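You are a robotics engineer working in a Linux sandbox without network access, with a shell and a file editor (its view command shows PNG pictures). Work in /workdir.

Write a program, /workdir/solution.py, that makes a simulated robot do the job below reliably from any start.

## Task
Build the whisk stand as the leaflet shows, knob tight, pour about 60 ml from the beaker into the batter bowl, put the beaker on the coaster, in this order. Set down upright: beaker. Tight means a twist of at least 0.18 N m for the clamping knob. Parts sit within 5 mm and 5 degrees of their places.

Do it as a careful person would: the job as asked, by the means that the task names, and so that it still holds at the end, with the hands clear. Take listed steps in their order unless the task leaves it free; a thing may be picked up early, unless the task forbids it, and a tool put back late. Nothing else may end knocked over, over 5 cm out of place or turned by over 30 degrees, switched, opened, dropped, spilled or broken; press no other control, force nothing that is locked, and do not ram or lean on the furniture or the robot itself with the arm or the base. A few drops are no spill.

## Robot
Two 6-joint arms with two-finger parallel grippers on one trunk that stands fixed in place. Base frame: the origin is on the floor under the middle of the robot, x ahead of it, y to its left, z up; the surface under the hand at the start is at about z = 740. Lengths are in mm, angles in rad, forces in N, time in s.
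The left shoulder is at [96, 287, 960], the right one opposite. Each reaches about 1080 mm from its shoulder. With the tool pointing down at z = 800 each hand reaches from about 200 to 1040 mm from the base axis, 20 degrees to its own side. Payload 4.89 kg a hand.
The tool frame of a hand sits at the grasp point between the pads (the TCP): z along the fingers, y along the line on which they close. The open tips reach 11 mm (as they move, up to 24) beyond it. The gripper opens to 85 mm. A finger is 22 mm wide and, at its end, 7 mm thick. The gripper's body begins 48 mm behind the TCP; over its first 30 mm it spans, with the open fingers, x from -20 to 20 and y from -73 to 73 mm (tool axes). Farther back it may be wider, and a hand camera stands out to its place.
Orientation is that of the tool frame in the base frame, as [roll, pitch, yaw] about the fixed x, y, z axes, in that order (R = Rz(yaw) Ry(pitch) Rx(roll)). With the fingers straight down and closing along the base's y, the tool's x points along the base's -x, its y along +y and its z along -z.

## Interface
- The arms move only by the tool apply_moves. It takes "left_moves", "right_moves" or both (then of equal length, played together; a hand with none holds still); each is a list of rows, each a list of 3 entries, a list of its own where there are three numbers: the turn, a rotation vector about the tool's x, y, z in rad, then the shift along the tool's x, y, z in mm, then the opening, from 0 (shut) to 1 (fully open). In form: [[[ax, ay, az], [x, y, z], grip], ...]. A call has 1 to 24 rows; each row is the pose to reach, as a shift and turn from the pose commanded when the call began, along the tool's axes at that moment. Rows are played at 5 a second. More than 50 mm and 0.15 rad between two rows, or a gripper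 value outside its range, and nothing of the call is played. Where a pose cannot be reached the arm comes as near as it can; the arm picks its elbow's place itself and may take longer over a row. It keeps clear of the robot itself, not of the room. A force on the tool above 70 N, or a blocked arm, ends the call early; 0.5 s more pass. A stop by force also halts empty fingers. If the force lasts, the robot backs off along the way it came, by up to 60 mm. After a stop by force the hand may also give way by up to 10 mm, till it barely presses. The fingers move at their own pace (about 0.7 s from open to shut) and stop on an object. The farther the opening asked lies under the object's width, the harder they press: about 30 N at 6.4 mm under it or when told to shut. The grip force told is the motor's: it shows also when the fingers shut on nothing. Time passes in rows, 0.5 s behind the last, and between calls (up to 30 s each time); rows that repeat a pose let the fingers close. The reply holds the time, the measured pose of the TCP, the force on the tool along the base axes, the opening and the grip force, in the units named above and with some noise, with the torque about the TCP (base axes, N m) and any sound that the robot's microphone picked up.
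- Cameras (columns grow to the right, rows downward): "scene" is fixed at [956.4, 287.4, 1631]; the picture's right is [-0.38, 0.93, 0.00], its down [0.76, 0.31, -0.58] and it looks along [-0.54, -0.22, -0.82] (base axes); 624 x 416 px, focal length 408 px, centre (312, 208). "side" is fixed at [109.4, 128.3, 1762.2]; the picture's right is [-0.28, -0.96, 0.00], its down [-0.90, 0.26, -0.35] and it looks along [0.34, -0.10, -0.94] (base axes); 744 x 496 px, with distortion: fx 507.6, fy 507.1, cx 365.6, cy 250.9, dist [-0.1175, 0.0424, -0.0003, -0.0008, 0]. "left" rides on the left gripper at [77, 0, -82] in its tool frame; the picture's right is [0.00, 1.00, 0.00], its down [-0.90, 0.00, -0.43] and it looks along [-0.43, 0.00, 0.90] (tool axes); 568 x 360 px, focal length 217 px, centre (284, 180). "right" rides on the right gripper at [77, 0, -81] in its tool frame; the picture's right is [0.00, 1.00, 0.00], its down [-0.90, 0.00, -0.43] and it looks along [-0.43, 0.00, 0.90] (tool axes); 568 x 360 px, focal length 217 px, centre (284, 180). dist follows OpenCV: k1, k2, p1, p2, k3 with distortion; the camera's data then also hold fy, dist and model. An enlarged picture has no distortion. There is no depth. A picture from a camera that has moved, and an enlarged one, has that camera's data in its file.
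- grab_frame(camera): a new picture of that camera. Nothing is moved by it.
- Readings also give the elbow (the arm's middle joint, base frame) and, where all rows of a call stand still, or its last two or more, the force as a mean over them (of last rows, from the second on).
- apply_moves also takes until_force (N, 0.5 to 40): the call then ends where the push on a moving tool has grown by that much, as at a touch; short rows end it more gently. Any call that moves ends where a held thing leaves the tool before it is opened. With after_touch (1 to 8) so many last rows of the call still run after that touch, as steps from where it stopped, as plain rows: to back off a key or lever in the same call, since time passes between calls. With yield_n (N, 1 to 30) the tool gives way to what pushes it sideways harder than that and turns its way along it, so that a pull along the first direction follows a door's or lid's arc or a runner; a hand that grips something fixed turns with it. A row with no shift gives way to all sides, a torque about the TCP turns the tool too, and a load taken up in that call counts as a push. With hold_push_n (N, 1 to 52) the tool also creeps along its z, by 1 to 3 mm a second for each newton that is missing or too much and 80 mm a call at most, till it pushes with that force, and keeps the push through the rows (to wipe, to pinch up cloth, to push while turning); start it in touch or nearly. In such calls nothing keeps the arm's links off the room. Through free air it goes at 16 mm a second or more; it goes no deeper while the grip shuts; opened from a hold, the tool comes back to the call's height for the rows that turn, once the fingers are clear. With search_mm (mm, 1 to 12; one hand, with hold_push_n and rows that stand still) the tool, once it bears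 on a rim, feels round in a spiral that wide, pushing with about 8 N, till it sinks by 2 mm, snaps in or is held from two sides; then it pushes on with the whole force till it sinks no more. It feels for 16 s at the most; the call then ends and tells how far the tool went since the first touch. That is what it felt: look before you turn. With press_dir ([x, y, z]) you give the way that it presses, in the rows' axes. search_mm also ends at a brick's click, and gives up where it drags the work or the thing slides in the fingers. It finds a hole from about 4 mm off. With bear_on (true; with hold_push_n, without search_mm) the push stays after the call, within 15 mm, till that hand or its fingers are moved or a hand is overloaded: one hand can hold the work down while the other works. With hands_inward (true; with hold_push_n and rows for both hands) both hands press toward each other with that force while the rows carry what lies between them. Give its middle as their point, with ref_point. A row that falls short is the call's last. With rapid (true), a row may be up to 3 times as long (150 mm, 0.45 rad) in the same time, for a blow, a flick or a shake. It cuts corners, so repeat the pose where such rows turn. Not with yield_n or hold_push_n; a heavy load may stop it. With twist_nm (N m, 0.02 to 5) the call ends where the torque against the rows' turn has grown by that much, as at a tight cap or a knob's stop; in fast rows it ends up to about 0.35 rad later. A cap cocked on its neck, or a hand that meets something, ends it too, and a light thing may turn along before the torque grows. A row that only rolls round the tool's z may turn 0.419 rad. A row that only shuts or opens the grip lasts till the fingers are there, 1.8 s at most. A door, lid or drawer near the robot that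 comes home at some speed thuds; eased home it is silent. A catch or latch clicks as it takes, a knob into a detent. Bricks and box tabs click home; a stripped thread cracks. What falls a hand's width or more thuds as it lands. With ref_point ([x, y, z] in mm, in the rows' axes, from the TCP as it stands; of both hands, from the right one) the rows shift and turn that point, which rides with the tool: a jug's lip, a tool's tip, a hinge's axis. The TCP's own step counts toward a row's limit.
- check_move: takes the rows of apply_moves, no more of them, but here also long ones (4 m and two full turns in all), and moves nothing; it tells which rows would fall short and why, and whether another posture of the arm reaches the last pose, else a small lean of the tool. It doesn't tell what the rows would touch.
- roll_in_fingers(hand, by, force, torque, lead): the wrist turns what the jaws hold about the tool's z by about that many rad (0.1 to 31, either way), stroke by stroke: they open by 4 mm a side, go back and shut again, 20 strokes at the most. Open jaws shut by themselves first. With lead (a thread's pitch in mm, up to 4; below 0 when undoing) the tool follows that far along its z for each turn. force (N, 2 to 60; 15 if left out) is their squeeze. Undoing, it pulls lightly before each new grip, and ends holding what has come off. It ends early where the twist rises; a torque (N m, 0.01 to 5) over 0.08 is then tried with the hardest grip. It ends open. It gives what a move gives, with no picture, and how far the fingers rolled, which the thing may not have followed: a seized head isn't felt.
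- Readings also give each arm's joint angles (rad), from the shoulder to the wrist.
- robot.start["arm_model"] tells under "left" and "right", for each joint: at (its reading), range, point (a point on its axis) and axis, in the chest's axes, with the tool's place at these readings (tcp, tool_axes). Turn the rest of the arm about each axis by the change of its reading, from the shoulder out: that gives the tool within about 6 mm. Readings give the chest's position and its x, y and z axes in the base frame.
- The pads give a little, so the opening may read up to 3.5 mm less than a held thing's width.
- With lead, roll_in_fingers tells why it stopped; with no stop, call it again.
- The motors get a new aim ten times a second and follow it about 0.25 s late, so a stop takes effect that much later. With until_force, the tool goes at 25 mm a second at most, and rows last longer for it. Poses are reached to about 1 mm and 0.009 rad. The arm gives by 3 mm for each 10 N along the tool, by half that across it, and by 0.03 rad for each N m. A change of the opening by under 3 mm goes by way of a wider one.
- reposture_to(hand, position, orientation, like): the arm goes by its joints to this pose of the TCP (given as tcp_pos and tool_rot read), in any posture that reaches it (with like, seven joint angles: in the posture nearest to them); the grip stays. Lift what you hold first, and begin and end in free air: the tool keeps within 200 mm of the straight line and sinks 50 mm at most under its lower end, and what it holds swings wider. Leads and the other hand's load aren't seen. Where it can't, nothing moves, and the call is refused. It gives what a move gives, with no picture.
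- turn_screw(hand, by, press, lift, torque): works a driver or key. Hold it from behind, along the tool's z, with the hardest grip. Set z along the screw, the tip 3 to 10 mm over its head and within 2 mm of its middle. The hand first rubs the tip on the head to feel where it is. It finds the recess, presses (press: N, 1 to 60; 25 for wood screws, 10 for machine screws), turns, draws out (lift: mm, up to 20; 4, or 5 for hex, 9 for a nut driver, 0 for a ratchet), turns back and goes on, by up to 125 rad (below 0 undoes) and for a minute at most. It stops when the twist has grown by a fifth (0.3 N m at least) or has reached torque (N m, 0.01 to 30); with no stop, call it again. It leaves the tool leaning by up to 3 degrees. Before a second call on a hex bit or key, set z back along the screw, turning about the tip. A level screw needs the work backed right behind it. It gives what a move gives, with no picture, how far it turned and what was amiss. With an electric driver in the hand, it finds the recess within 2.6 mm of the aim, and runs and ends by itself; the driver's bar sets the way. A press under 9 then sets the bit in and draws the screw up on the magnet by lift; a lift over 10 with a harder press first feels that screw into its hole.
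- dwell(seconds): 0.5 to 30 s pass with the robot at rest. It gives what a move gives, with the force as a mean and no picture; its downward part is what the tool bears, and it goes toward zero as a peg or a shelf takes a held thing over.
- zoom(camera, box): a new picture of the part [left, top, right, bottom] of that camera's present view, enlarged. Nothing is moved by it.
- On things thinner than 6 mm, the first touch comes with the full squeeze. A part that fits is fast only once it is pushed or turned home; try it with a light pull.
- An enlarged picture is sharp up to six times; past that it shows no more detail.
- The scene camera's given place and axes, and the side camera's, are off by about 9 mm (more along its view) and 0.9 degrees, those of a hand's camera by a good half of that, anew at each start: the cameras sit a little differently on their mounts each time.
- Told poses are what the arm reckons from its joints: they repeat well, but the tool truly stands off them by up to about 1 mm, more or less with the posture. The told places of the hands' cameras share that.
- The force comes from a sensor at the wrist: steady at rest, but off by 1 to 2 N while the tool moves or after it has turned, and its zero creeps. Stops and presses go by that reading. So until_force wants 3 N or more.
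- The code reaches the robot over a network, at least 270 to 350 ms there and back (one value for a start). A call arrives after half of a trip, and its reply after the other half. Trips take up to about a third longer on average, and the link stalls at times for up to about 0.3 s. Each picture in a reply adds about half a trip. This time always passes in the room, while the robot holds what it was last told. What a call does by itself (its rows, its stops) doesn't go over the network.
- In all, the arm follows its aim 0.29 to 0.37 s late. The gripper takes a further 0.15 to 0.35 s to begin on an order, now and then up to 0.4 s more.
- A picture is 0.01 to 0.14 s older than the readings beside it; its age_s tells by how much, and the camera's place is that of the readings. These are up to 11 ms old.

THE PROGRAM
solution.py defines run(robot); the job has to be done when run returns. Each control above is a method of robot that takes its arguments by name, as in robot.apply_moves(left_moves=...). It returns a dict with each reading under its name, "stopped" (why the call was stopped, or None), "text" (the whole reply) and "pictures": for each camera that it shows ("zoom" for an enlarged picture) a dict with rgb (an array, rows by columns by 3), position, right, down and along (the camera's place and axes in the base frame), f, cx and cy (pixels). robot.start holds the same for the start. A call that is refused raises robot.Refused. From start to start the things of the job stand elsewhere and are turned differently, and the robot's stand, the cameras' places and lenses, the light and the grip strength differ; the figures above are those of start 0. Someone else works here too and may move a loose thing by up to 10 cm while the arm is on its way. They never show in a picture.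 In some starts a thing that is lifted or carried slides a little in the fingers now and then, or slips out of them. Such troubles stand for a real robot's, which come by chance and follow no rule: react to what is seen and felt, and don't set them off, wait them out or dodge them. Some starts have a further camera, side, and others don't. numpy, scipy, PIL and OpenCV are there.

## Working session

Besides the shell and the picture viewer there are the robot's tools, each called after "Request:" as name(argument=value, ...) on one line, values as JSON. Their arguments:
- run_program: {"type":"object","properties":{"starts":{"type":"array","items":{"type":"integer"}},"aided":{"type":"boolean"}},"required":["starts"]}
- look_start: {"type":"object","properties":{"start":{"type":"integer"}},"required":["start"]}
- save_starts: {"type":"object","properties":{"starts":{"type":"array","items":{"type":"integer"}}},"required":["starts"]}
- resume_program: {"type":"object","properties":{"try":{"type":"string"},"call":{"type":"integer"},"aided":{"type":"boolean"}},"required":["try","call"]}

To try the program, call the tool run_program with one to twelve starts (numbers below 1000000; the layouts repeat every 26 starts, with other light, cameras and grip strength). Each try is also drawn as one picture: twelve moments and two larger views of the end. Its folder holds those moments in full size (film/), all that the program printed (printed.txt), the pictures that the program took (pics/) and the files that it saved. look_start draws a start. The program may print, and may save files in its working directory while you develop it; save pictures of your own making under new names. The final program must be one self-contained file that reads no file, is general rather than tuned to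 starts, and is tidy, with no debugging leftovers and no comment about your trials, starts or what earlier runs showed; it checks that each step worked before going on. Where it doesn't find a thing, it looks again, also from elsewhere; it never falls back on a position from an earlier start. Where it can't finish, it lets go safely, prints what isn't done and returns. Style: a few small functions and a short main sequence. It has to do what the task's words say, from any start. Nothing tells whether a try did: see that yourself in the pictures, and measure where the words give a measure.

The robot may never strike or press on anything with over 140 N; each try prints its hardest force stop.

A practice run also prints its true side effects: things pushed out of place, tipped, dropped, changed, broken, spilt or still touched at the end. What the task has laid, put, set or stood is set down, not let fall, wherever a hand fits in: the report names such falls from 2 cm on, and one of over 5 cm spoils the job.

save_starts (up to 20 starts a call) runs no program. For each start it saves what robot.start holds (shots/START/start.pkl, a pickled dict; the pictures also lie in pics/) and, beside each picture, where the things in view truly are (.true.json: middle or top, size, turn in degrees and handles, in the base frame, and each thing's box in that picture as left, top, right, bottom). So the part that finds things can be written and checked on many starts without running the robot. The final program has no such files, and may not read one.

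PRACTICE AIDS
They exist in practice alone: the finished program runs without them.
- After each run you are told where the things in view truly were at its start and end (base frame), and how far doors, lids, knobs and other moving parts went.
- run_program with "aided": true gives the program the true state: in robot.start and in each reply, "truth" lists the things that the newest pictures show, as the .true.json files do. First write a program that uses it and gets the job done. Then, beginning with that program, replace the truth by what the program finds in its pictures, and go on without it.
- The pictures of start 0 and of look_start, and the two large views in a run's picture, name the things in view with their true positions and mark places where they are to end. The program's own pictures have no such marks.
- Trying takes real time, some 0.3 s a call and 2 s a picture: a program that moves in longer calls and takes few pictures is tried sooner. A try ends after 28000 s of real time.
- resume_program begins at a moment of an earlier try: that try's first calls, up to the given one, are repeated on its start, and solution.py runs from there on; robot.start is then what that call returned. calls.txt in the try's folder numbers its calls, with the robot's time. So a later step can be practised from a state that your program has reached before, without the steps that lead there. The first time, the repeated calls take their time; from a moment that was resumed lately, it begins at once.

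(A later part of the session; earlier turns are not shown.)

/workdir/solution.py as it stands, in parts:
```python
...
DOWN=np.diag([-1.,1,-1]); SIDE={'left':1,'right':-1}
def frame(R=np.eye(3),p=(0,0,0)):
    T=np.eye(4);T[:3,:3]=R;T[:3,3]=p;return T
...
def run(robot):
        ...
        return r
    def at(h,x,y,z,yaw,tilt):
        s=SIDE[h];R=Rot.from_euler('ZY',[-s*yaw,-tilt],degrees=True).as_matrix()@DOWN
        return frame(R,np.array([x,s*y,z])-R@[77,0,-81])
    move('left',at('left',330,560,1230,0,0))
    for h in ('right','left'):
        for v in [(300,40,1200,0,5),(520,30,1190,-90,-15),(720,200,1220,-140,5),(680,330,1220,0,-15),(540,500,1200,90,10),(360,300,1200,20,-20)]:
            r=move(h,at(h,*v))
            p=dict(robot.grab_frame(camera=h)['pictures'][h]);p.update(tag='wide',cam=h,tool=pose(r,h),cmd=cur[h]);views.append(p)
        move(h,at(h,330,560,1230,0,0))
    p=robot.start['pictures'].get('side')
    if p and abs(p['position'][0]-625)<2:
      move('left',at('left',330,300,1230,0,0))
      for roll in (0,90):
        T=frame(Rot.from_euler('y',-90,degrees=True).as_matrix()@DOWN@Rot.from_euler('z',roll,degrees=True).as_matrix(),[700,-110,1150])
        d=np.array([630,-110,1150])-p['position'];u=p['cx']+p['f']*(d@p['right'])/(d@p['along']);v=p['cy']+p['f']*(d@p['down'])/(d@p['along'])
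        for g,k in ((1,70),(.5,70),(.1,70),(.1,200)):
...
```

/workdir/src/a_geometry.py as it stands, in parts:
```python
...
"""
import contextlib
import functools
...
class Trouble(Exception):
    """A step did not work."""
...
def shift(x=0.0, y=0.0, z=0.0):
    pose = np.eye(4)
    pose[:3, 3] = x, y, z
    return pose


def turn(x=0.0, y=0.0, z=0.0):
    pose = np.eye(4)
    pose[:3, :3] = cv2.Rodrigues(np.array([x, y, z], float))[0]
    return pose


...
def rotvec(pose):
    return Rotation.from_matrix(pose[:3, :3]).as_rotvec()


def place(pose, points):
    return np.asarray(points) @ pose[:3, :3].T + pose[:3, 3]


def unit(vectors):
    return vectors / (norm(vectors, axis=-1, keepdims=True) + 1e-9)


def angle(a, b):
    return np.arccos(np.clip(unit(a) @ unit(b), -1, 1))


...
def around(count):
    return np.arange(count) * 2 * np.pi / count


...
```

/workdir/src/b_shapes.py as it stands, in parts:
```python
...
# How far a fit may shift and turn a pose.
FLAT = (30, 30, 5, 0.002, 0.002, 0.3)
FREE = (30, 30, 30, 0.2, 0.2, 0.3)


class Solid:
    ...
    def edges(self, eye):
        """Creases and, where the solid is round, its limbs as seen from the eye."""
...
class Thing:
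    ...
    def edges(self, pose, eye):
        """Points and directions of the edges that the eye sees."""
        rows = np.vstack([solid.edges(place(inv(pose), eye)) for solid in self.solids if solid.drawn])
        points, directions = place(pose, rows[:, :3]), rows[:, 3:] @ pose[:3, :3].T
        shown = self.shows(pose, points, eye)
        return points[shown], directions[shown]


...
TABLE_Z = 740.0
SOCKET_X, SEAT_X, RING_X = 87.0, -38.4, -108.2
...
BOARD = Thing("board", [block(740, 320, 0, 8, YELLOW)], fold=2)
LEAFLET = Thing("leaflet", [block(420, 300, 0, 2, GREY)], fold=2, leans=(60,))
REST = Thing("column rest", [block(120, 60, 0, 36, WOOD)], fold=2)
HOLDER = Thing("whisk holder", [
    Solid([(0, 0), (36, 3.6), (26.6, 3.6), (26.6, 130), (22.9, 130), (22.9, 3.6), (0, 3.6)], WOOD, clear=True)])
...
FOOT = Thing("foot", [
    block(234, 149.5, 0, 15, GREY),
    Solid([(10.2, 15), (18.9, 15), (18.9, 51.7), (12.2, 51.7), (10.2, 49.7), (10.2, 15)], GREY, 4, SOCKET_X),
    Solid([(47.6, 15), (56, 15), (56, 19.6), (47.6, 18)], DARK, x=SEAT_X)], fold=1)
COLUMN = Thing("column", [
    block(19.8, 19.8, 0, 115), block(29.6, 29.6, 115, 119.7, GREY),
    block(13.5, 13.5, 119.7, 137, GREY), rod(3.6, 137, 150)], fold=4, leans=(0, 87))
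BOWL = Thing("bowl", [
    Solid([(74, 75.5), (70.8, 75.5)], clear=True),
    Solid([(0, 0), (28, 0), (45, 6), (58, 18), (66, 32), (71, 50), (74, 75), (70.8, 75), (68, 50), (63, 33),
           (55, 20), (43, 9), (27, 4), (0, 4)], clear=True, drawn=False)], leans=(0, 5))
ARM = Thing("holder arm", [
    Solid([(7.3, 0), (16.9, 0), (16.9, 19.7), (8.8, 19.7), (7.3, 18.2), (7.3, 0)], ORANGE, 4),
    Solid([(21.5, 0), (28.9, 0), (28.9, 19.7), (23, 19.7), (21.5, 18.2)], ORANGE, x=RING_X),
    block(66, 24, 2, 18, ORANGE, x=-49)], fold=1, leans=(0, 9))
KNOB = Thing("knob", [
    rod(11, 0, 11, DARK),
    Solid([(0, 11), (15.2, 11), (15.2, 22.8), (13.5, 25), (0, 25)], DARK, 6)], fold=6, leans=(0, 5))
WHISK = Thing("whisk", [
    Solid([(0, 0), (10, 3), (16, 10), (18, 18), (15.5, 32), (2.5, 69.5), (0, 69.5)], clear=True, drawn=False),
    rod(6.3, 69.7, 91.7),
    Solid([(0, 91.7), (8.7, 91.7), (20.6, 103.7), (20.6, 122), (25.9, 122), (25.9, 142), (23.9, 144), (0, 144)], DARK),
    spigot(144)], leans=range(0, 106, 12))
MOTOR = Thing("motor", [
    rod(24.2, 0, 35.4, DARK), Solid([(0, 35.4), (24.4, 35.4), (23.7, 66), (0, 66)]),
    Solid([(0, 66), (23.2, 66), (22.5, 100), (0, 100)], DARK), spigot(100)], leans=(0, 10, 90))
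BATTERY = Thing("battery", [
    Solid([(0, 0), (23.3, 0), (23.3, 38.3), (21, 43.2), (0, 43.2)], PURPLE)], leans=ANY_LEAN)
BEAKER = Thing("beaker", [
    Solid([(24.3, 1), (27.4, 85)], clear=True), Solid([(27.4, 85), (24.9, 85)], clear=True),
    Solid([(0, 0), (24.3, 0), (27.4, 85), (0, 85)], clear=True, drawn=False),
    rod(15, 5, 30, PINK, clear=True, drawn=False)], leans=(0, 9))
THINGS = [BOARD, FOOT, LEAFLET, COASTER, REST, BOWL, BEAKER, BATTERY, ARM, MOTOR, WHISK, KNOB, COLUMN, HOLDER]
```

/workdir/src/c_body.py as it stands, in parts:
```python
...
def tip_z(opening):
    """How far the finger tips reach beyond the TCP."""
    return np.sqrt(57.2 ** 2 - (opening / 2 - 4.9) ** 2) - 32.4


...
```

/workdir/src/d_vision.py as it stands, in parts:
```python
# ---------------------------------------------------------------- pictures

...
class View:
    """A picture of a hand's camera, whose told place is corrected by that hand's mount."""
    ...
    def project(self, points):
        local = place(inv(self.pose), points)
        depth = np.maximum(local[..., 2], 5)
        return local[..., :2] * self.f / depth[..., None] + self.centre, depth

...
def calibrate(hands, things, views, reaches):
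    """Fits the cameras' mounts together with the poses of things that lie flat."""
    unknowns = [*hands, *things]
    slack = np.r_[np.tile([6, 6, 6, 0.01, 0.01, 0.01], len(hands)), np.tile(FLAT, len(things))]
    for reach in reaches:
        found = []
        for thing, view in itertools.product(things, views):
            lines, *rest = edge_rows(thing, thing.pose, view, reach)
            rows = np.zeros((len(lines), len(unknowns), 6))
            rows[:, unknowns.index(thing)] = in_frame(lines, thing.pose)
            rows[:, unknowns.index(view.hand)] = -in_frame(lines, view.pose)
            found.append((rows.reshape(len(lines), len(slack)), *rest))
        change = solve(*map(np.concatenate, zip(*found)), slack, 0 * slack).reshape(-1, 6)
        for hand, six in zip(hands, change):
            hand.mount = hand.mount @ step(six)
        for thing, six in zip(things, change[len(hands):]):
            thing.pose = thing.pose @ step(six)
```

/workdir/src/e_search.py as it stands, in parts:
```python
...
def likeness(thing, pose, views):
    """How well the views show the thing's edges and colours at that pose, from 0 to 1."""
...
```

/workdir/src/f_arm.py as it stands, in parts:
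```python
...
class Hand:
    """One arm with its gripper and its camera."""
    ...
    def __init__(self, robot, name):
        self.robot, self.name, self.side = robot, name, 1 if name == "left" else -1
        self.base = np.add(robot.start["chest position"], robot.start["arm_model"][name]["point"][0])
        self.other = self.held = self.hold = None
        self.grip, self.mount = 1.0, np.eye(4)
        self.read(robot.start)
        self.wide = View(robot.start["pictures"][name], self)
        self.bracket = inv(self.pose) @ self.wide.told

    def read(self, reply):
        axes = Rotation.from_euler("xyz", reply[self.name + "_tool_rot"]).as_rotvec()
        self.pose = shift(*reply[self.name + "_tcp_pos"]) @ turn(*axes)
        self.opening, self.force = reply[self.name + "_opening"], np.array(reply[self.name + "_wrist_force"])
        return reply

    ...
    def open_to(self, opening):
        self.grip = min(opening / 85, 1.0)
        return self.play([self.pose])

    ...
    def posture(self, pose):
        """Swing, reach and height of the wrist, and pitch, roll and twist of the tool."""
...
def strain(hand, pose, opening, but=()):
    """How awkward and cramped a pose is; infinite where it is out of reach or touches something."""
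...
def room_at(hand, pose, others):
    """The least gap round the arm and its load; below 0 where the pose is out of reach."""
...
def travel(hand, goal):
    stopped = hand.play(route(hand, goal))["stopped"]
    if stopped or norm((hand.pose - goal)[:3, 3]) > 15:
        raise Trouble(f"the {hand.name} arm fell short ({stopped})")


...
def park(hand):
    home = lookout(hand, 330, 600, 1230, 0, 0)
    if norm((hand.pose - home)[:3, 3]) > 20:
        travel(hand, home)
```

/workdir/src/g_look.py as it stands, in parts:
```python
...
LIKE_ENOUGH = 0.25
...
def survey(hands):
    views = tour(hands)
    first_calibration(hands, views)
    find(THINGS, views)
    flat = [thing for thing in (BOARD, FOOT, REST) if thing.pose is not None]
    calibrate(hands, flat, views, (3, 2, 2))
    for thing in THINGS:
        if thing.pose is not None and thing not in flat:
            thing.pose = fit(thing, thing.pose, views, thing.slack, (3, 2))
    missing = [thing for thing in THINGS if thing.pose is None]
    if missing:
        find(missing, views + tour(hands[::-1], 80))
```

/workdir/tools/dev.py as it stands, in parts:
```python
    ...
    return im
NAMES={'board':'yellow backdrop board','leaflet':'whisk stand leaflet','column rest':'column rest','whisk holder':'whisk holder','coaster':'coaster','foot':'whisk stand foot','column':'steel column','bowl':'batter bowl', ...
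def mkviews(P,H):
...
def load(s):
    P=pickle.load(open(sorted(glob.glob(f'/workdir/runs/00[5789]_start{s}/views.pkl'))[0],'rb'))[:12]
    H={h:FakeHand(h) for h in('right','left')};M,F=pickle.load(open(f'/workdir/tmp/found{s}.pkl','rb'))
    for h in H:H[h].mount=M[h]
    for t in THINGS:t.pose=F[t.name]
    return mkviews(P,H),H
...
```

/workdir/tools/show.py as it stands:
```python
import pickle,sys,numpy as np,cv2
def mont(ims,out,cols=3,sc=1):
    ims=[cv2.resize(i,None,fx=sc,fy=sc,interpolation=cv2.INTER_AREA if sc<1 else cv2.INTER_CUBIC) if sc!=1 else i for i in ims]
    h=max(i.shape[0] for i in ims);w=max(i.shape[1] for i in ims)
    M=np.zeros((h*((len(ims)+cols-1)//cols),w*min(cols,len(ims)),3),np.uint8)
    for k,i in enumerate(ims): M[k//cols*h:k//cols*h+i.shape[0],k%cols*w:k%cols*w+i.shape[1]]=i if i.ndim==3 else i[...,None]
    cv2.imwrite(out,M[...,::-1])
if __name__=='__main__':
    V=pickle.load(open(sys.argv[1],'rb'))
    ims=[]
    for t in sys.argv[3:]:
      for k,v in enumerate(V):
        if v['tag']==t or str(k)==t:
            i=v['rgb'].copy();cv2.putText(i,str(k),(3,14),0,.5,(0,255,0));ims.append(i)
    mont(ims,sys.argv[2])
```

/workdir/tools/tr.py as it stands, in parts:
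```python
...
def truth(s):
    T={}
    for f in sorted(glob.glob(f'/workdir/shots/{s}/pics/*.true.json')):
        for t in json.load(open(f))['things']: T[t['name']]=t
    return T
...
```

```bash
cd /workdir && python3 - <<'EOF'
p='src/d_vision.py';s=open(p).read()
s=s.replace('''    slack = np.r_[np.tile([6, 6, 6, 0.01, 0.01, 0.01], len(hands)), np.tile(FLAT, len(things))]
''','''    slack = np.ravel([(6, 6, 6, 0.01, 0.01, 0.01)] * len(hands) + [SLIDE if t is BOARD else FLAT for t in things])
''')
open(p,'w').write(s)
p='src/b_shapes.py';s=open(p).read()
s=s.replace("FLAT = (30, 30, 5, 0.002, 0.002, 0.3)","SLIDE = (30, 30, 1e-4, 1e-6, 1e-6, 0.3)\nFLAT = (30, 30, 5, 1e-6, 1e-6, 0.3)")
s=s.replace("FREE = (30, 30, 30, 0.2, 0.2, 0.3)","FREE = (30, 30, 30, 0.2, 0.2, 0.3)\nPINCHED = (3, 0.3, 3, 0.005, 0.1, 0.005)")
open(p,'w').write(s)
p='src/g_look.py';s=open(p).read()
s=s.replace('''    calibrate(hands, flat, views, (3, 2, 2))
''','''    if BOARD in flat:
        BOARD.pose[2, 3] = TABLE_Z + 0.2
    calibrate(hands, flat, views, (4, 3, 2, 2))
''')
open(p,'w').write(s)
EOF
cat > src/h_grip.py <<'EOF'
# ---------------------------------------------------------------- gripping

Grip = collections.namedtuple("Grip", "pose width depth cost")

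# Where the pads meet each thing: point, width, how far the tips reach past it, tilts off its axis, cost.
PINCHES = {
    COLUMN: [((0, 0, 129), 13.5, 7, [0], 0), ((0, 0, 78), 19.8, 2.5, [45, 60], 0.3),
             ((0, 0, 55), 19.8, 4, [60, 75], 1)],
    BOWL: [((0, 71, 64), 4, 11, [0], 0)],
    ARM: [((-3, 0, 11), 33.8, 7, [0], 0), ((-45, 0, 11), 24, 7, [0], 0.7)],
    KNOB: [((0, 0, 18), 30, 8, [0], 0)],
    WHISK: [((0, 0, 135), 51.8, 9, [0], 0), ((0, 0, 136), 51.8, 5, [30, 45, 60], 0.3)],
    MOTOR: [((0, 0, 86), 45.6, 13, [0], 0), ((0, 0, 60), 47.6, 10, [45, 60], 0.3)],
    BATTERY: [((0, 0, 26), 46.6, 11, [0, 25, 45], 0)],
    BEAKER: [((0, 0, 52), 52.4, 12, [45, 55, 65], 0)]}


def grips(thing):
    """The ways to hold a thing, as poses of the tool in its frame."""
    sky = np.arctan2(thing.pose[2, 1], thing.pose[2, 0])
    headings = around(max(thing.fold, 2)) if thing.fold else sky + around(24)
    for point, width, depth, tilts, cost in PINCHES[thing]:
        for heading, tilt in itertools.product(headings, rad(tilts)):
            for flip in around(2 if tilt or thing is BOWL else 1):
                lean = turn(x=-0.12) if thing is BOWL else turn(y=tilt)
                spot = shift(*point) @ turn(z=heading) if thing is ARM else turn(z=heading) @ shift(*point)
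                yield Grip(spot @ lean @ turn(z=flip) @ DOWN @ shift(z=depth - tip_z(width)), width, depth, cost)


def pick_cost(hand, thing, grip):
    """The cost of taking the thing so, and the opening to come with."""
    pose = thing.pose @ grip.pose
    if pose[2, 2] > -0.3:
        return np.inf, 0
    shut = strain(hand, pose, grip.width, [thing])
    best = np.inf, 0
    for spare in (26, 16, 9) if shut < np.inf else ():
        opening = grip.width + spare
        way = max(strain(hand, shift(z=z) @ pose, opening, [] if z else [thing]) for z in (0, 18, 50))
        best = min(best, (grip.cost + max(shut, way) + 10 / spare, opening))
    return best


def choose(hands, thing, next_cost):
    """The best hand, grip and opening, with what next_cost(hand, grip) plans after the pick."""
    picks = [(*pick_cost(hand, thing, grip), hand, grip) for hand in hands for grip in grips(thing)]
    least, best = np.inf, None
    for cost, opening, hand, grip in sorted(picks, key=lambda pick: pick[0]):
        if cost + 0.5 < least:
            more, plan = next_cost(hand, grip)
            if cost + more < least:
                least, best = cost + more, (hand, grip, opening, plan)
    if not best:
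        raise Trouble(f"no hand can take the {thing.name}")
    return best


def place_cost(thing, goal):
    """Plans how the thing is turned at its goal."""
    def cost(hand, grip):
        return min((strain(hand, goal @ turn(z=heading) @ grip.pose, grip.width + 18, [thing]), heading)
                   for heading in around(thing.fold or 12))
    return cost


def close_view(hand, thing):
    return hand.look(place(thing.pose, thing.skin))


def refit(thing, views, slack=None):
    """Corrects the thing's pose, and tells whether the views show it there."""
    pose = fit(thing, thing.pose, views, slack or thing.slack, (5, 3, 2, 1.2, 1))
    there = likeness(thing, pose, views[-1:]) > LIKE_ENOUGH
    if there:
        thing.pose = pose
    return there


def hover(hand, pose, offset):
    """Goes to that offset from the pose, or as little higher as there is room."""
    for extra in range(0, 200, 40):
        spot = shift(*offset + extra * UP) @ pose
        if room_at(hand, spot, hand.other.arm(hand.other.pose)[1]) > 26:
            return travel(hand, spot)


def pick(hand, thing, grip, opening):
    park(hand.other)
    hand.grip, views = 1.0, []
    for side in (-80, 80):
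        pose = thing.pose @ grip.pose
        hover(hand, pose, side * unit(pose[:3, 1] * [1, 1, 0]) + 90 * UP)
        views.append(close_view(hand, thing))
    if not refit(thing, views):
        raise Trouble(f"the {thing.name} is not where it was")
    hand.grip = min(opening / 85, 1.0)
    travel(hand, shift(z=45) @ thing.pose @ grip.pose)
    if not refit(thing, views + [close_view(hand, thing)]):
        raise Trouble(f"the {thing.name} is not where it was")
    if hand.go(thing.pose @ grip.pose, until_force=8)["stopped"]:
        raise Trouble(f"the hand met something on its way to the {thing.name}")
    hand.open_to(0)
    if not -5 < hand.opening - grip.width < 4 or hand.opening < 0.6:
        raise Trouble(f"the hand missed the {thing.name}")
    hold = inv(hand.pose) @ thing.pose
    hand.held, hand.hold = thing, shift(y=(inv(grip.pose) - hold)[1, 3]) @ hold
    hand.go(shift(z=30) @ hand.pose, 12)


def check_hold(hand, grip):
    """Sees how the thing sits in the fingers now."""
    thing = hand.held
    thing.pose = hand.pose @ hand.hold
    view = close_view(hand, thing)
    pads = hand.pose @ shift(z=tip_z(grip.width) - grip.depth)
    thing.pose = fit(thing, thing.pose, [view], PINCHED, (6, 4, 3, 2, 1.2, 1), pads)
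    hand.hold = inv(hand.pose) @ thing.pose
    return likeness(thing, thing.pose, [view])


EOF
cat > src/i_build.py <<'EOF'
# ---------------------------------------------------------------- building the stand

# What each part sits on, where on it, and how deep it goes in.
SEATS = {
    COLUMN: (FOOT, shift(SOCKET_X, 0, 15), 37), BOWL: (FOOT, shift(SEAT_X, 0, 15), 5),
    ARM: (COLUMN, shift(z=119.7), 31), KNOB: (COLUMN, shift(z=139.4), 11),
    WHISK: (ARM, shift(RING_X, 0, 19.7 - 122), 122), MOTOR: (WHISK, shift(z=144), 12),
    BATTERY: (MOTOR, shift(z=100), 12)}


def seat(thing):
    base, offset, _ = SEATS[thing]
    return base.pose @ offset


def bring(hands, thing):
    base, _, depth = SEATS[thing]
    hand, grip, opening, heading = choose(hands, thing, place_cost(thing, seat(thing)))
    pick(hand, thing, grip, opening)
    hand.hold = hand.hold @ turn(z=-heading)
    over = shift(z=depth + 30) @ seat(thing) @ inv(hand.hold)
    travel(hand, shift(*25 * unit(over[:3, 0] * [1, 1, 0])) @ over)
    check_hold(hand, grip)
    if not refit(base, [close_view(hand, base)], SLIDE):
        raise Trouble(f"the {base.name} is not where it was")
    hand.go(shift(z=depth + 20) @ seat(thing) @ inv(hand.hold))
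    hand.go(shift(z=depth + 4) @ seat(thing) @ inv(hand.hold), 10)
    return hand, grip


EOF
cat > src/z_main.py <<'EOF'
def run(robot):
    pass
EOF
cat > tools/hooks.py <<'EOF'


# ================= development hooks
import pickle, time, os, traceback, glob
np.set_printoptions(precision=2, suppress=True, linewidth=200)
cv2.setNumThreads(1)
def six(T): return np.r_[T[:3,3],np.degrees(rotvec(T))]
NAMES={'board':'yellow backdrop board','leaflet':'whisk stand leaflet','column rest':'column rest','whisk holder':'whisk holder','coaster':'coaster','foot':'whisk stand foot','column':'steel column','bowl':'batter bowl','holder arm':'holder arm','knob':'clamping knob','whisk':'geared whisk','motor':'blender motor','battery':'battery pack','beaker':'beaker'}
class Spy:
    def __init__(s,robot): s.r=robot;s.n=0;s.start=robot.start;s.Refused=robot.Refused;s.truth={};s.clock=robot.start.get('clock',0);s.hands=None;s.last={}
    def __getattr__(s,name):
        def call(**k):
            s.dump()
            r=getattr(s.r,name)(**k);s.n+=1
            if 'clock' in r: s.clock=r['clock'];s.last={a:b for a,b in r.items() if a not in('pictures','truth')}
            T=r.get('truth')
            if T:
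                for t in (T['things'] if isinstance(T,dict) and 'things' in T else T): s.truth[t['name']]=t
            if name not in('zoom','grab_frame'):
                h=k.get('hand') or ('left' if 'left_moves' in k else 'right')
                o={a:(np.round(b,2).tolist() if not isinstance(b,(str,bool)) else b) for a,b in k.items() if not a.endswith('moves')}
                txt=' | '.join(l for l in r['text'].splitlines() if not l.startswith(('left_','right_','clock','chest')) and l.strip())
                m=k.get(h+'_moves')
                log(f"#{s.n} {s.clock:.0f}s {name[:5]} {h[0]} n={len(m) if m else ''} g={m[-1][2]*85 if m else -1:.0f} {o or ''} p={r.get(h+'_tcp_pos')} F={r.get(h+'_wrist_force')} M={r.get(h+'_moment')} op={r.get(h+'_opening')} {txt[:500]}")
            return r
        return call
    def dump(s):
        if s.hands:
            os.makedirs('state',exist_ok=True)
            pickle.dump(dict(last=s.last,things={t.name:{k:v for k,v in vars(t).items() if k in('pose','seated','level')} for t in THINGS},hands=[{k:(v.name if k=='held' and v else tuple(v) if isinstance(v,tuple) else v) for k,v in vars(h).items() if k not in('robot','other','wide')} for h in s.hands]),open(f'state/{s.n}.pkl','wb'))
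LOG=[]
def log(*a):
    if not LOG: LOG.append(open('log.txt','w'))
    print(*a,file=LOG[0],flush=True)
def err(t):
    g=SPY.truth.get(NAMES[t.name])
    return f"err {t.centre-g['centre']} tilt {np.degrees(angle(t.pose[:3,2],UP)):.1f}/{g['tilt']} yaw {np.degrees(np.arctan2(t.pose[1,0],t.pose[0,0])):.1f}/{g['yaw']}" if g and t.pose is not None else ''
_look=Hand.look
def look(s,points=None):
    v=_look(s,points);os.makedirs('views',exist_ok=True)
    pickle.dump(dict(v.picture,cam=s.name,tool=s.pose,opening=s.opening),open(f'views/{SPY.n}.pkl','wb'));v.n=SPY.n
    return v
Hand.look=look
_vi=View.__init__
def vi(s,picture,hand): _vi(s,picture,hand);s.picture=picture;s.n=0
View.__init__=vi
_fit=fit;_like=likeness;QUIET=[0];SHOT=[0]
def fit(thing,pose,views,slack,reaches,frame=None):
    p=_fit(thing,pose,views,slack,reaches,frame)
    if not QUIET[0] and len(views)<6:
        f=shift(*place(pose,thing.middle)) if frame is None else frame
        old,thing.pose=thing.pose,p
        log(f'   fit {thing.name} v{[v.n for v in views]} like {_like(thing,p,views[-1:]):.2f} moved',six(inv(f)@p@inv(pose)@f),'at',p[:3,3],err(thing));thing.pose=old
        v=views[-1];im=np.clip(v.rgb,0,255).astype(np.uint8)
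        for u,w in np.rint(v.project(thing.edges(p,v.pose[:3,3])[0])[0]).astype(int):
            if 0<=u<im.shape[1]-1 and 0<=w<im.shape[0]-1 and v.free[w,u]: im[w:w+2,u:u+2]=(0,255,0)
        cv2.putText(im,str(v.n),(3,14),0,.5,(255,0,0));cv2.imwrite(f'views/{v.n}.jpg',im[...,::-1])
    return p
def wrap(name,quiet=False,show=None):
    if name not in globals(): return
    f=globals()[name]
    def g(*a,**k):
        t=time.process_time();QUIET[0]+=quiet
        try: r=f(*a,**k)
        except Trouble as e: log('!!',name,e);raise
        finally: QUIET[0]-=quiet
        log(f'>> {name}',[x.name for x in a if hasattr(x,'name')],f'cpu {time.process_time()-t:.1f}',show(r,a) if show else '')
        return r
    globals()[name]=g
def shw(ts,views=None): return ''.join(f"\n      {t.name} {None if t.pose is None else six(t.pose)} {'%.2f'%_like(t,t.pose,views) if views and t.pose is not None else ''} {err(t)}" for t in ts)
wrap('find',True,lambda r,a:shw(a[0],a[1]))
wrap('survey',False,lambda r,a:str([six(h.mount) for h in a[0]]))
wrap('choose',False,lambda r,a:f'{r[0].name} grip {six(r[1].pose)} w {r[1].width} open {r[2]} posture {r[0].posture(a[1].pose@r[1].pose)} plan {r[3]}')
for _n in ('pick','bring','mount','pour','tighten','seek','recover','insert','set_aside','serve'): wrap(_n)
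def restore(robot,folder,n):
    S=pickle.load(open(f'/workdir/runs/{folder}/state/{n}.pkl','rb'));now=robot.start
    robot.start=pickle.load(open(f'/workdir/runs/{folder}/start.pkl','rb'));pickle.dump(robot.start,open('start.pkl','wb'))
    hands=[Hand(robot,h['name']) for h in S['hands']];hands[0].other,hands[1].other=hands[::-1]
    for t in THINGS: vars(t).update(S['things'][t.name])
    for h,d in zip(hands,S['hands']):
        vars(h).update(d);h.held={t.name:t for t in THINGS}.get(h.held)
        if d.get('pinch'): h.pinch=Grip(*d['pinch'])
    robot.n=n;robot.hands=hands
    return hands
_hi=Hand.__init__
def hi(s,robot,name):
    _hi(s,robot,name);robot.hands=(robot.hands or [])+[s]
Hand.__init__=hi
_run=run
def run(robot):
    global SPY
    SPY=Spy(robot)
    if 'arm_model' in robot.start and robot.start.get('clock',1)==0: pickle.dump(dict(robot.start),open('start.pkl','wb'))
    try: globals().get('trial',_run)(SPY)
    except Exception: log(traceback.format_exc());print(traceback.format_exc()[-600:])
    SPY.dump();log('end',SPY.clock,'cpu',time.process_time())
EOF
cat > tools/mk.sh <<'EOF'
#!/bin/bash
# mk.sh [final | trial.py]
cd /workdir
if [ "$1" = final ]; then cat src/*.py > solution.py; else cat src/*.py tools/hooks.py $1 > solution.py; fi
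python3 -c "import ast;ast.parse(open('solution.py').read())"
EOF
chmod +x tools/mk.sh
cat > tmp/e1.py <<'EOF'
def trial(robot):
    hands=[Hand(robot,n) for n in('left','right')];hands[0].other,hands[1].other=hands[::-1]
    survey(hands);log(shw(THINGS))
    for thing in (COLUMN,BOWL,ARM):
        hand,grip=bring(hands,thing)
        hand.go(shift(z=-4)@seat(thing)@inv(hand.hold),5,until_force=10)
        log('left',six(inv(seat(thing))@hand.pose@hand.hold))
        check_hold(hand,grip)
        if (thing.pose-seat(thing))[2,3]>6: return
        hand.open_to(grip.width+18);hand.held=None;thing.pose=seat(thing)
        hand.go(shift(z=50)@hand.pose)
        refit(thing,[close_view(hand,thing)],FREE)
    bring(hands,KNOB)
EOF
tools/mk.sh tmp/e1.py; df -h /workdir | tail -1
```

```text
/dev/vda        252G  2.0G   80G   3% /
```

Request:
run_program(starts=[0], aided=true)

```text
start 0: the program crashed; ended at 0 s after 0 calls; force stops 0; side effects: none; picture: runs/008_start0/film.png
truly, at the start (base frame, mm): whisk stand foot middle [558.0, 61.0, 774.0], turned -89.0 degrees; steel column middle [406.0, -58.0, 823.0], turned 108.0 degrees; batter bowl middle [590.0, 293.0, 787.0], turned -114.0 degrees; holder arm middle [418.0, 92.0, 758.0], turned -92.0 degrees; geared whisk middle [734.0, -56.0, 763.0], turned 178.0 degrees; clamping knob middle [412.0, -182.0, 797.0], turned -89.0 degrees; blender motor middle [418.0, -277.0, 804.0], turned -54.0 degrees; battery pack middle [534.0, -321.0, 767.0], turned -155.0 degrees; beaker middle [386.0, 346.0, 791.0], turned 73.0 degrees; coaster middle [415.0, 237.0, 753.0], turned -89.0 degrees; whisk holder middle [595.0, -121.0, 813.0], turned -89.0 degrees; column rest middle [411.0, -149.0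, 766.0], turned -89.0 degrees; tea towel middle [685.0, 547.0, 761.0], its own corners [[803.0, 566.0, 741.0], [676.0, 620.0, 741.0], [618.0, 479.0, 741.0], [644.0, 436.0, 741.0]], 22% lying open; yellow backdrop board middle [518.0, 63.0, 744.0], turned -89.0 degrees
truly, at the end (base frame, mm): whisk stand foot middle [558.0, 61.0, 774.0], turned -89.0 degrees; steel column middle [406.0, -58.0, 823.0], turned 108.0 degrees; batter bowl middle [590.0, 293.0, 787.0], turned -114.0 degrees; holder arm middle [418.0, 92.0, 758.0], turned -92.0 degrees; geared whisk middle [734.0, -56.0, 763.0], turned 178.0 degrees; clamping knob middle [412.0, -182.0, 797.0], turned -89.0 degrees; blender motor middle [418.0, -277.0, 804.0], turned -54.0 degrees; battery pack middle [534.0, -321.0, 767.0], turned -155.0 degrees; beaker middle [386.0, 346.0, 791.0], turned 73.0 degrees; coaster middle [415.0, 237.0, 753.0], turned -89.0 degrees; whisk holder middle [595.0, -121.0, 813.0], turned -89.0 degrees; column rest middle [411.0, -149.0, 766.0], turned -89.0 degrees; tea towel middle [685.0, 547.0, 761.0], its own corners [[803.0, 566.0, 741.0], [676.0, 620.0, 741.0], [618.0, 479.0, 741.0], [644.0, 436.0, 741.0]], 22% lying open; yellow backdrop board middle [518.0, 63.0, 744.0], turned -89.0 degrees
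Traceback (most recent call last):
  File "solution.py", line 824, in <module>
    Grip = collections.namedtuple("Grip", "pose width depth cost")
           ^^^^^^^^^^^
NameError: name 'collections' is not defined. Did you forget to import 'collections'?
```

```bash
cd /workdir && sed -i 's/^import contextlib/import collections\nimport contextlib/' src/a_geometry.py && sed -i 's/^python3 -c.*/python3 -c "import runpy;runpy.run_path(\\"solution.py\\")"/' tools/mk.sh && tools/mk.sh tmp/e1.py
```

```text
(no output)
```

Request:
run_program(starts=[0], aided=true)

```text
start 0: the program ran to its end; ended at 223 s after 84 calls; force stops 0; side effects: batter arm is still touched; picture: runs/009_start0/film.png
truly, at the start (base frame, mm): whisk stand foot middle [558.0, 61.0, 774.0], turned -89.0 degrees; steel column middle [406.0, -58.0, 823.0], turned 108.0 degrees; batter bowl middle [590.0, 293.0, 787.0], turned -114.0 degrees; holder arm middle [418.0, 92.0, 758.0], turned -92.0 degrees; geared whisk middle [734.0, -56.0, 763.0], turned 178.0 degrees; clamping knob middle [412.0, -182.0, 797.0], turned -89.0 degrees; blender motor middle [418.0, -277.0, 804.0], turned -54.0 degrees; battery pack middle [534.0, -321.0, 767.0], turned -155.0 degrees; beaker middle [386.0, 346.0, 791.0], turned 73.0 degrees; coaster middle [415.0, 237.0, 753.0], turned -89.0 degrees; whisk holder middle [595.0, -121.0, 813.0], turned -89.0 degrees; column rest middle [411.0, -149.0, 766.0], turned -89.0 degrees; tea towel middle [685.0, 547.0, 761.0], its own corners [[803.0, 566.0, 741.0], [676.0, 620.0, 741.0], [618.0, 479.0, 741.0], [644.0, 436.0, 741.0]], 22% lying open; yellow backdrop board middle [518.0, 63.0, 744.0], turned -89.0 degrees
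truly, at the end (base frame, mm): whisk stand foot middle [558.0, 61.0, 774.0], turned -89.0 degrees; steel column middle [559.0, -26.0, 839.0], turned 92.0 degrees; batter bowl middle [562.0, 102.0, 802.0], turned -113.0 degrees; holder arm middle [557.0, 5.0, 952.0], turned -88.0 degrees; geared whisk middle [734.0, -56.0, 763.0], turned 178.0 degrees; clamping knob middle [412.0, -182.0, 797.0], turned -89.0 degrees; blender motor middle [418.0, -277.0, 804.0], turned -54.0 degrees; battery pack middle [534.0, -321.0, 767.0], turned -155.0 degrees; beaker middle [386.0, 346.0, 791.0], turned 73.0 degrees; coaster middle [415.0, 237.0, 753.0], turned -89.0 degrees; whisk holder middle [596.0, -121.0, 813.0], turned -89.0 degrees; yellow backdrop board middle [518.0, 63.0, 744.0], turned -89.0 degrees; column rest middle [411.0, -148.0, 766.0], turned -89.0 degrees; whisk stand leaflet middle [833.0, 222.0, 873.0], turned -84.0 degrees
Traceback (most recent call last):
  File "solution.py", line 1068, in run
    try: globals().get('trial',_run)(SPY)
         ~~~~~~~~~~~~~~~~~~~~~~~~~~~^^^^^
  File "solution.py", line 1075, in trial
    hand,grip=bring(hands,thing)
              ~~~~~^^^^^^^^^^^^^
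  File "solution.py", line 1038, in g
    try: r=f(*a,**k)
           ~^^^^^^^^
  File "solution.py", line 967, in bring
    raise Trouble(f"the {base.name} is not where it was")
<run_path>.Trouble: the column is not where it was
```

```bash
cd /workdir && cut -c1-260 runs/009_start0/log.txt | tail -n +12 | grep -v "^      " | head -90
```

```text
#19 57s apply r n=17 g=85  p=[520.2, -84.4, 1092.0] F=[-0.8, -1.9, 3.3] M=[0.05, -0.09, 0.04] op=85.1 right joints allow a turn about the tool's z of: [1.047, -4.887]
#21 61s apply r n=12 g=85  p=[655.9, -253.0, 1146.1] F=[0.2, -2.6, 4.7] M=[0.33, -0.01, 0.03] op=85.1 right joints allow a turn about the tool's z of: [0.524, -5.585]
#23 67s apply r n=24 g=85  p=[729.8, -327.1, 1122.5] F=[-0.4, 0.5, 0.6] M=[-0.08, -0.07, 0.02] op=85.1 right joints allow a turn about the tool's z of: [2.967, -2.967]
#24 69s apply r n=4 g=85  p=[733.7, -329.6, 1122.0] F=[0.4, 0.5, 0.4] M=[-0.08, 0.03, 0.03] op=85.1 right joints allow a turn about the tool's z of: [2.967, -2.967]
#26 75s apply r n=22 g=85  p=[540.0, -410.4, 1133.9] F=[1.1, 2.1, -3.1] M=[-0.16, 0.13, -0.03] op=85.1 right joints allow a turn about the tool's z of: [4.887, -1.047]
#28 81s apply r n=22 g=85  p=[401.4, -286.0, 1098.4] F=[1.0, 1.0, -0.8] M=[-0.14, 0.19, 0.01] op=85.1 right joints allow a turn about the tool's z of: [3.316, -2.793]
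>> find [] cpu 22.5 
>> survey [] cpu 29.7 [array([ 0.13, -0.06,  4.62, -0.36, -0.28, -0.26]), array([ 4.84, -1.59, -7.19, -0.07, -0.32,  0.1 ])]

>> choose ['column'] cpu 0.2 left grip [  0.     0.   146.77 127.28 127.28   0.  ] w 13.5 open 39.5 posture [ -0.71 573.99 178.23  -0.    -0.    -0.55] plan 1.5707963267948966
#30 115s apply r n=16 g=85  p=[407.3, -599.4, 1148.4] F=[0.1, -0.2, -0.2] M=[0.03, 0.01, 0.0] op=85.1 right joints allow a turn about the tool's z of: [3.84, -2.094]
#31 121s apply l n=24 g=85  p=[384.0, -29.7, 999.1] F=[-0.2, -0.3, -0.7] M=[0.05, -0.02, 0.08] op=85.1 left joints allow a turn about the tool's z of: [2.443, -3.491]
#32 123s apply l n=5 g=85  p=[329.7, -81.9, 986.5] F=[0.0, -0.4, -1.0] M=[0.07, 0.02, 0.08] op=85.1 left joints allow a turn about the tool's z of: [2.618, -3.491]
#34 126s apply l n=8 g=85  p=[482.0, -34.7, 986.4] F=[0.0, -0.4, -0.9] M=[0.05, 0.01, 0.07] op=85.1 left joints allow a turn about the tool's z of: [2.269, -3.665]
   fit column v[33, 35] like 0.41 moved [ 0.02 -0.07 -1.05  0.06 -0.16 -0.26] at [406.4  -58.52 748.52] err [ 0.07 -0.43  0.52] tilt 0.3/0 yaw 17.1/108.0
#36 129s apply l n=6 g=40  p=[406.2, -57.6, 939.9] F=[0.2, -0.6, -0.9] M=[0.07, 0.04, 0.08] op=39.6 left joints allow a turn about the tool's z of: [2.443, -3.491]
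   fit column v[33, 35, 37] like 0.51 moved [-0.03 -0.04 -0.11 -0.06  0.12  0.16] at [406.21 -58.64 748.41] err [ 0.04 -0.47  0.41] tilt 0.2/0 yaw 17.2/108.0
#38 133s apply l n=4 g=40 {'until_force': 8} p=[405.9, -58.0, 895.4] F=[-0.8, -0.4, 0.2] M=[0.05, -0.11, 0.01] op=39.6 left joints allow a turn about the tool's z of: [2.443, -3.491]
#39 135s apply l n=2 g=0  p=[405.9, -58.0, 895.4] F=[-0.5, -0.1, 0.4] M=[0.01, -0.1, 0.0] op=14.1 left joints allow a turn about the tool's z of: [2.443, -3.491]
#40 137s apply l n=4 g=0  p=[405.9, -57.9, 925.5] F=[-0.3, -0.1, -1.8] M=[0.02, -0.04, -0.01] op=14.1 left joints allow a turn about the tool's z of: [2.443, -3.491]
>> pick ['left', 'column'] cpu 0.6 
#41 140s apply l n=11 g=0  p=[557.7, -2.8, 978.0] F=[-0.4, 0.0, -1.8] M=[-0.02, -0.07, 0.01] op=14.1 left joints allow a turn about the tool's z of: [1.92, -4.014]
   fit column v[42] like 0.49 moved [-0.95 -0.61  1.36  0.35  0.64 -0.05] at [556.37  -2.16 829.66] err [ 0.12 -1.21 -1.36] tilt 1.0/0 yaw -88.8/92.0
   fit foot v[43] like 0.73 moved [ 0.27  0.11 -0.   -0.   -0.    0.08] at [557.32  59.7  749.65] err [-0.68 -1.3   1.5 ] tilt 0.0/0 yaw -89.0/-89.0
#44 143s apply l n=3 g=0  p=[558.3, -26.1, 969.8] F=[-0.9, -0.1, -1.6] M=[0.0, -0.11, 0.02] op=14.1 left joints allow a turn about the tool's z of: [1.92, -4.014]
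#45 145s apply l n=3 g=0  p=[558.8, -25.9, 954.1] F=[-0.7, -0.1, -1.3] M=[0.02, -0.09, 0.0] op=14.1 left joints allow a turn about the tool's z of: [1.92, -4.014]
>> bring ['column'] cpu 1.2 
#46 148s apply l n=11 g=0 {'until_force': 10} p=[558.6, -25.9, 911.7] F=[-0.6, -0.1, 4.5] M=[-0.1, 0.04, 0.0] op=14.1 left joints allow a turn about the tool's z of: [1.92, -4.014]
left [-0.13 -0.33 -1.3  -0.1   0.07  0.25]
   fit column v[47] like 0.54 moved [ 0.46 -0.17 -0.62  0.06  0.15 -0.03] at [558.17 -26.36 763.96] err [-0.62 -0.65 -0.04] tilt 0.3/0 yaw -88.7/92.0
#48 151s apply l n=2 g=32  p=[558.7, -26.1, 911.8] F=[0.1, 0.4, -0.1] M=[-0.05, 0.03, -0.01] op=31.4 left joints allow a turn about the tool's z of: [1.92, -4.014]
#49 153s apply l n=4 g=32  p=[558.6, -25.8, 958.8] F=[0.2, 0.0, -0.4] M=[0.0, 0.05, 0.0] op=31.4 left joints allow a turn about the tool's z of: [1.92, -4.014]
   fit column v[50] like 0.70 moved [-0.25 -0.2  -3.31  1.13 -0.3   0.84] at [558.98 -26.01 761.36] err [-0.41 -1.49 -2.66] tilt 1.2/0 yaw -88.2/92.0
>> choose ['bowl'] cpu 0.4 left grip [  71.9   -10.37   77.63 -132.03 -114.35    6.87] w 4 open 30 posture [ -0.01 630.46 107.03   0.11   0.01  -1.7 ] plan 1.5707963267948966
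#51 159s apply l n=14 g=85  p=[584.1, 293.0, 917.6] F=[0.4, 0.6, -0.3] M=[-0.09, 0.07, 0.02] op=85.1 left joints allow a turn about the tool's z of: [1.222, -4.712]
#53 162s apply l n=8 g=85  p=[740.7, 270.0, 956.0] F=[-0.2, 0.4, -0.5] M=[-0.07, -0.01, 0.02] op=85.1 left joints allow a turn about the tool's z of: [1.222, -4.712]
   fit bowl v[52, 54] like 0.80 moved [-0.14  0.7   0.24 -0.18  0.55 -0.  ] at [589.62 292.48 748.8 ] err [-0.05 -0.45  0.55] tilt 0.3/0 yaw 0.0/-114.0
#55 166s apply l n=7 g=30  p=[661.1, 282.0, 871.7] F=[0.6, 0.3, -0.1] M=[-0.05, 0.09, 0.01] op=30.3 left joints allow a turn about the tool's z of: [1.222, -4.712]
   fit bowl v[52, 54, 56] like 0.80 moved [ 0.03 -0.05 -0.04 -0.04  0.02  0.  ] at [589.64 292.4  748.76] err [-0.02 -0.5   0.51] tilt 0.3/0 yaw 0.0/-114.0
#57 170s apply l n=4 g=30 {'until_force': 8} p=[662.2, 282.4, 825.8] F=[-0.4, 0.2, -0.2] M=[-0.03, -0.05, 0.0] op=30.3 left joints allow a turn about the tool's z of: [1.222, -4.712]
#58 172s apply l n=2 g=0  p=[661.7, 282.5, 827.1] F=[-1.4, 1.2, 3.3] M=[0.02, 0.54, -0.07] op=5.2 left joints allow a turn about the tool's z of: [1.222, -4.712]
#59 174s apply l n=4 g=0  p=[661.5, 282.6, 856.5] F=[-0.4, -0.1, -3.4] M=[-0.02, -0.25, 0.0] op=4.4 left joints allow a turn about the tool's z of: [1.222, -4.712]
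>> pick ['left', 'bowl'] cpu 0.6 
#60 177s apply l n=9 g=0  p=[634.0, 113.8, 877.9] F=[-0.3, 0.5, -3.5] M=[-0.09, -0.24, 0.0] op=4.4 left joints allow a turn about the tool's z of: [1.571, -4.363]
   fit bowl v[61] like 0.31 moved [-2.12 -0.01  0.17 -0.02 -3.33 -0.02] at [559.54 116.53 799.82] err [-6.13 -2.61  4.53] tilt 3.2/4 yaw -88.3/-111.0
   fit foot v[62] like 0.36 moved [ 0.61  0.97 -0.    0.   -0.    0.68] at [557.93  60.66 749.65] err [-0.07 -0.34  1.5 ] tilt 0.0/0 yaw -88.3/-89.0
#63 180s apply l n=3 g=0  p=[630.2, 92.2, 868.6] F=[-0.4, 0.6, -2.9] M=[-0.09, -0.25, -0.02] op=4.4 left joints allow a turn about the tool's z of: [1.571, -4.363]
#64 181s apply l n=3 g=0  p=[630.7, 92.3, 852.3] F=[0.1, 0.1, -2.7] M=[-0.04, -0.19, -0.01] op=4.4 left joints allow a turn about the tool's z of: [1.571, -4.363]
>> bring ['bowl'] cpu 1.4 
#65 183s apply l n=4 g=0 {'until_force': 10} p=[630.5, 91.6, 845.9] F=[-0.9, 0.1, -0.8] M=[-0.08, 0.01, 0.0] op=4.4 left joints allow a turn about the tool's z of: [1.571, -4.363] | stopped in row 4 (left hand): the force on the tool changed by as much as was 
left [ 0.69 -1.53  4.13 -1.18 -0.16  0.05]
   fit bowl v[66] like 0.69 moved [-0.23  0.09  5.84 -0.1   1.76 -0.01] at [554.87 100.73 762.81] err [-5.63 -1.49 -3.46] tilt 1.8/3 yaw -88.5/-111.0
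#67 186s apply l n=2 g=22  p=[630.6, 91.7, 845.0] F=[-0.2, -0.1, -0.1] M=[0.0, -0.02, 0.0] op=21.8 left joints allow a turn about the tool's z of: [1.571, -4.363]
#68 187s apply l n=4 g=22  p=[630.7, 91.8, 895.2] F=[-0.4, 0.0, -0.8] M=[-0.01, -0.05, -0.01] op=21.8 left joints allow a turn about the tool's z of: [1.571, -4.363]
   fit bowl v[69] like 0.72 moved [ 2.7   0.84  0.88 -0.64 -1.84 -0.  ] at [560.71  99.46 765.55] err [-2.58 -2.33  1.28] tilt 1.9/0 yaw -88.3/-113.0
>> choose ['holder arm'] cpu 0.1 right grip [ -3.     0.    27.53 180.    -0.     0.  ] w 33.8 open 59.8 posture [  0.67 560.19  59.6    0.    -0.     0.85] plan 0.0
#70 194s apply l n=24 g=22  p=[430.8, 585.6, 1133.5] F=[0.1, 0.4, 1.0] M=[-0.06, 0.01, -0.08] op=21.8 left joints allow a turn about the tool's z of: [2.094, -3.84]
#71 196s apply l n=4 g=22  p=[408.0, 600.0, 1148.9] F=[-0.4, -0.1, 0.5] M=[0.01, -0.08, -0.09] op=21.8 left joints allow a turn about the tool's z of: [2.094, -3.84]
#72 202s apply r n=24 g=85  p=[511.9, -2.8, 987.4] F=[1.2, 1.3, -2.6] M=[-0.12, 0.15, -0.04] op=85.1 right joints allow a turn about the tool's z of: [3.84, -2.094]
#73 204s apply r n=6 g=85  p=[495.0, 29.7, 907.5] F=[0.5, 1.5, -2.6] M=[-0.15, 0.06, -0.04] op=85.1 right joints allow a turn about the tool's z of: [3.84, -2.094]
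#75 207s apply r n=8 g=85  p=[334.8, 36.9, 867.7] F=[0.8, 1.4, -3.4] M=[-0.14, 0.1, -0.05] op=85.1 right joints allow a turn about the tool's z of: [3.665, -2.269]
   fit holder arm v[74, 76] like 0.76 moved [ 0.04  1.95 -0.83  0.08  0.08  0.04] at [414.56  32.12 749.28] err [-0.9   0.18  0.06] tilt 0.1/0 yaw -92.4/-92.0
#77 210s apply r n=6 g=60  p=[414.5, 35.1, 821.5] F=[0.4, 1.9, -3.7] M=[-0.22, 0.05, -0.05] op=60.3 right joints allow a turn about the tool's z of: [3.84, -2.094]
   fit holder arm v[74, 76, 78] like 0.64 moved [-0.01  0.04  0.01  0.03  0.09  0.03] at [414.57  32.17 749.27] err [-0.91  0.22  0.07] tilt 0.1/0 yaw -92.4/-92.0
#79 214s apply r n=4 g=60 {'until_force': 8} p=[414.7, 35.3, 777.1] F=[-0.3, 0.3, 0.4] M=[-0.04, -0.04, 0.02] op=59.9 right joints allow a turn about the tool's z of: [3.84, -2.094]
#80 216s apply r n=2 g=0  p=[414.7, 35.3, 777.1] F=[0.0, 0.2, 0.3] M=[-0.04, 0.02, 0.02] op=34.0 right joints allow a turn about the tool's z of: [3.84, -2.094]
#81 218s apply r n=4 g=0  p=[414.6, 35.1, 806.9] F=[0.5, 0.1, -0.9] M=[-0.02, 0.07, -0.01] op=34.0 right joints allow a turn about the tool's z of: [3.84, -2.094]
>> pick ['right', 'holder arm'] cpu 0.7 
#82 221s apply r n=12 g=0  p=[558.8, -51.6, 970.5] F=[-0.1, 0.4, -0.6] M=[-0.08, -0.02, -0.01] op=34.0 right joints allow a turn about the tool's z of: [4.189, -1.745]
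   fit holder arm v[83] like 0.59 moved [-0.53  0.19  0.32 -0.    0.06  0.02] at [558.98 -53.77 942.31] err [-0.01  1.15  1.02] tilt 0.9/1 yaw -88.2/-88.0
   fit column v[84] like 0.15 moved [ 0.05  1.94  0.   -0.    0.   -0.37] at [559.04 -24.07 761.36] err [-0.36  0.44 -2.66] tilt 1.2/0 yaw -88.5/92.0
!! bring the column is not where it was
Traceback (most recent call last):
  File "solution.py", line 1068, in run
    try: globals().get('trial',_run)(SPY)
  File "solution.py", line 1075, in trial
    hand,grip=bring(hands,thing)
  File "solution.py", line 1038, in g
    try: r=f(*a,**k)
  File "solution.py", line 967, in bring
    raise Trouble(f"the {base.name} is not where it was")
<run_path>.Trouble: the column is not where it was

end 221.3 cpu 34.994217789
```

```bash
cd /workdir && cat > tools/v.py <<'EOF'
import sys,glob,cv2,pickle,os
sys.path.insert(0,'/workdir/tools')
from show import mont
I=[]
for a in sys.argv[1:]:
    if 'start' in a: d=glob.glob('/workdir/runs/'+a)[-1];continue
    raw=a.endswith('r');n=a.rstrip('r')
    if not raw and os.path.exists(f'{d}/views/{n}.jpg'): I.append(cv2.imread(f'{d}/views/{n}.jpg')[...,::-1])
    else:
        i=pickle.load(open(f'{d}/views/{n}.pkl','rb'))['rgb'].copy();cv2.putText(i,n,(3,14),0,.5,(255,0,0));I.append(i)
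mont(I,'/workdir/tmp/a.png',3 if len(I)!=4 else 2)
EOF
python3 tools/v.py 009_start0 37 42 43 50 56 61 66 83 84
```

```text
(no output)
```

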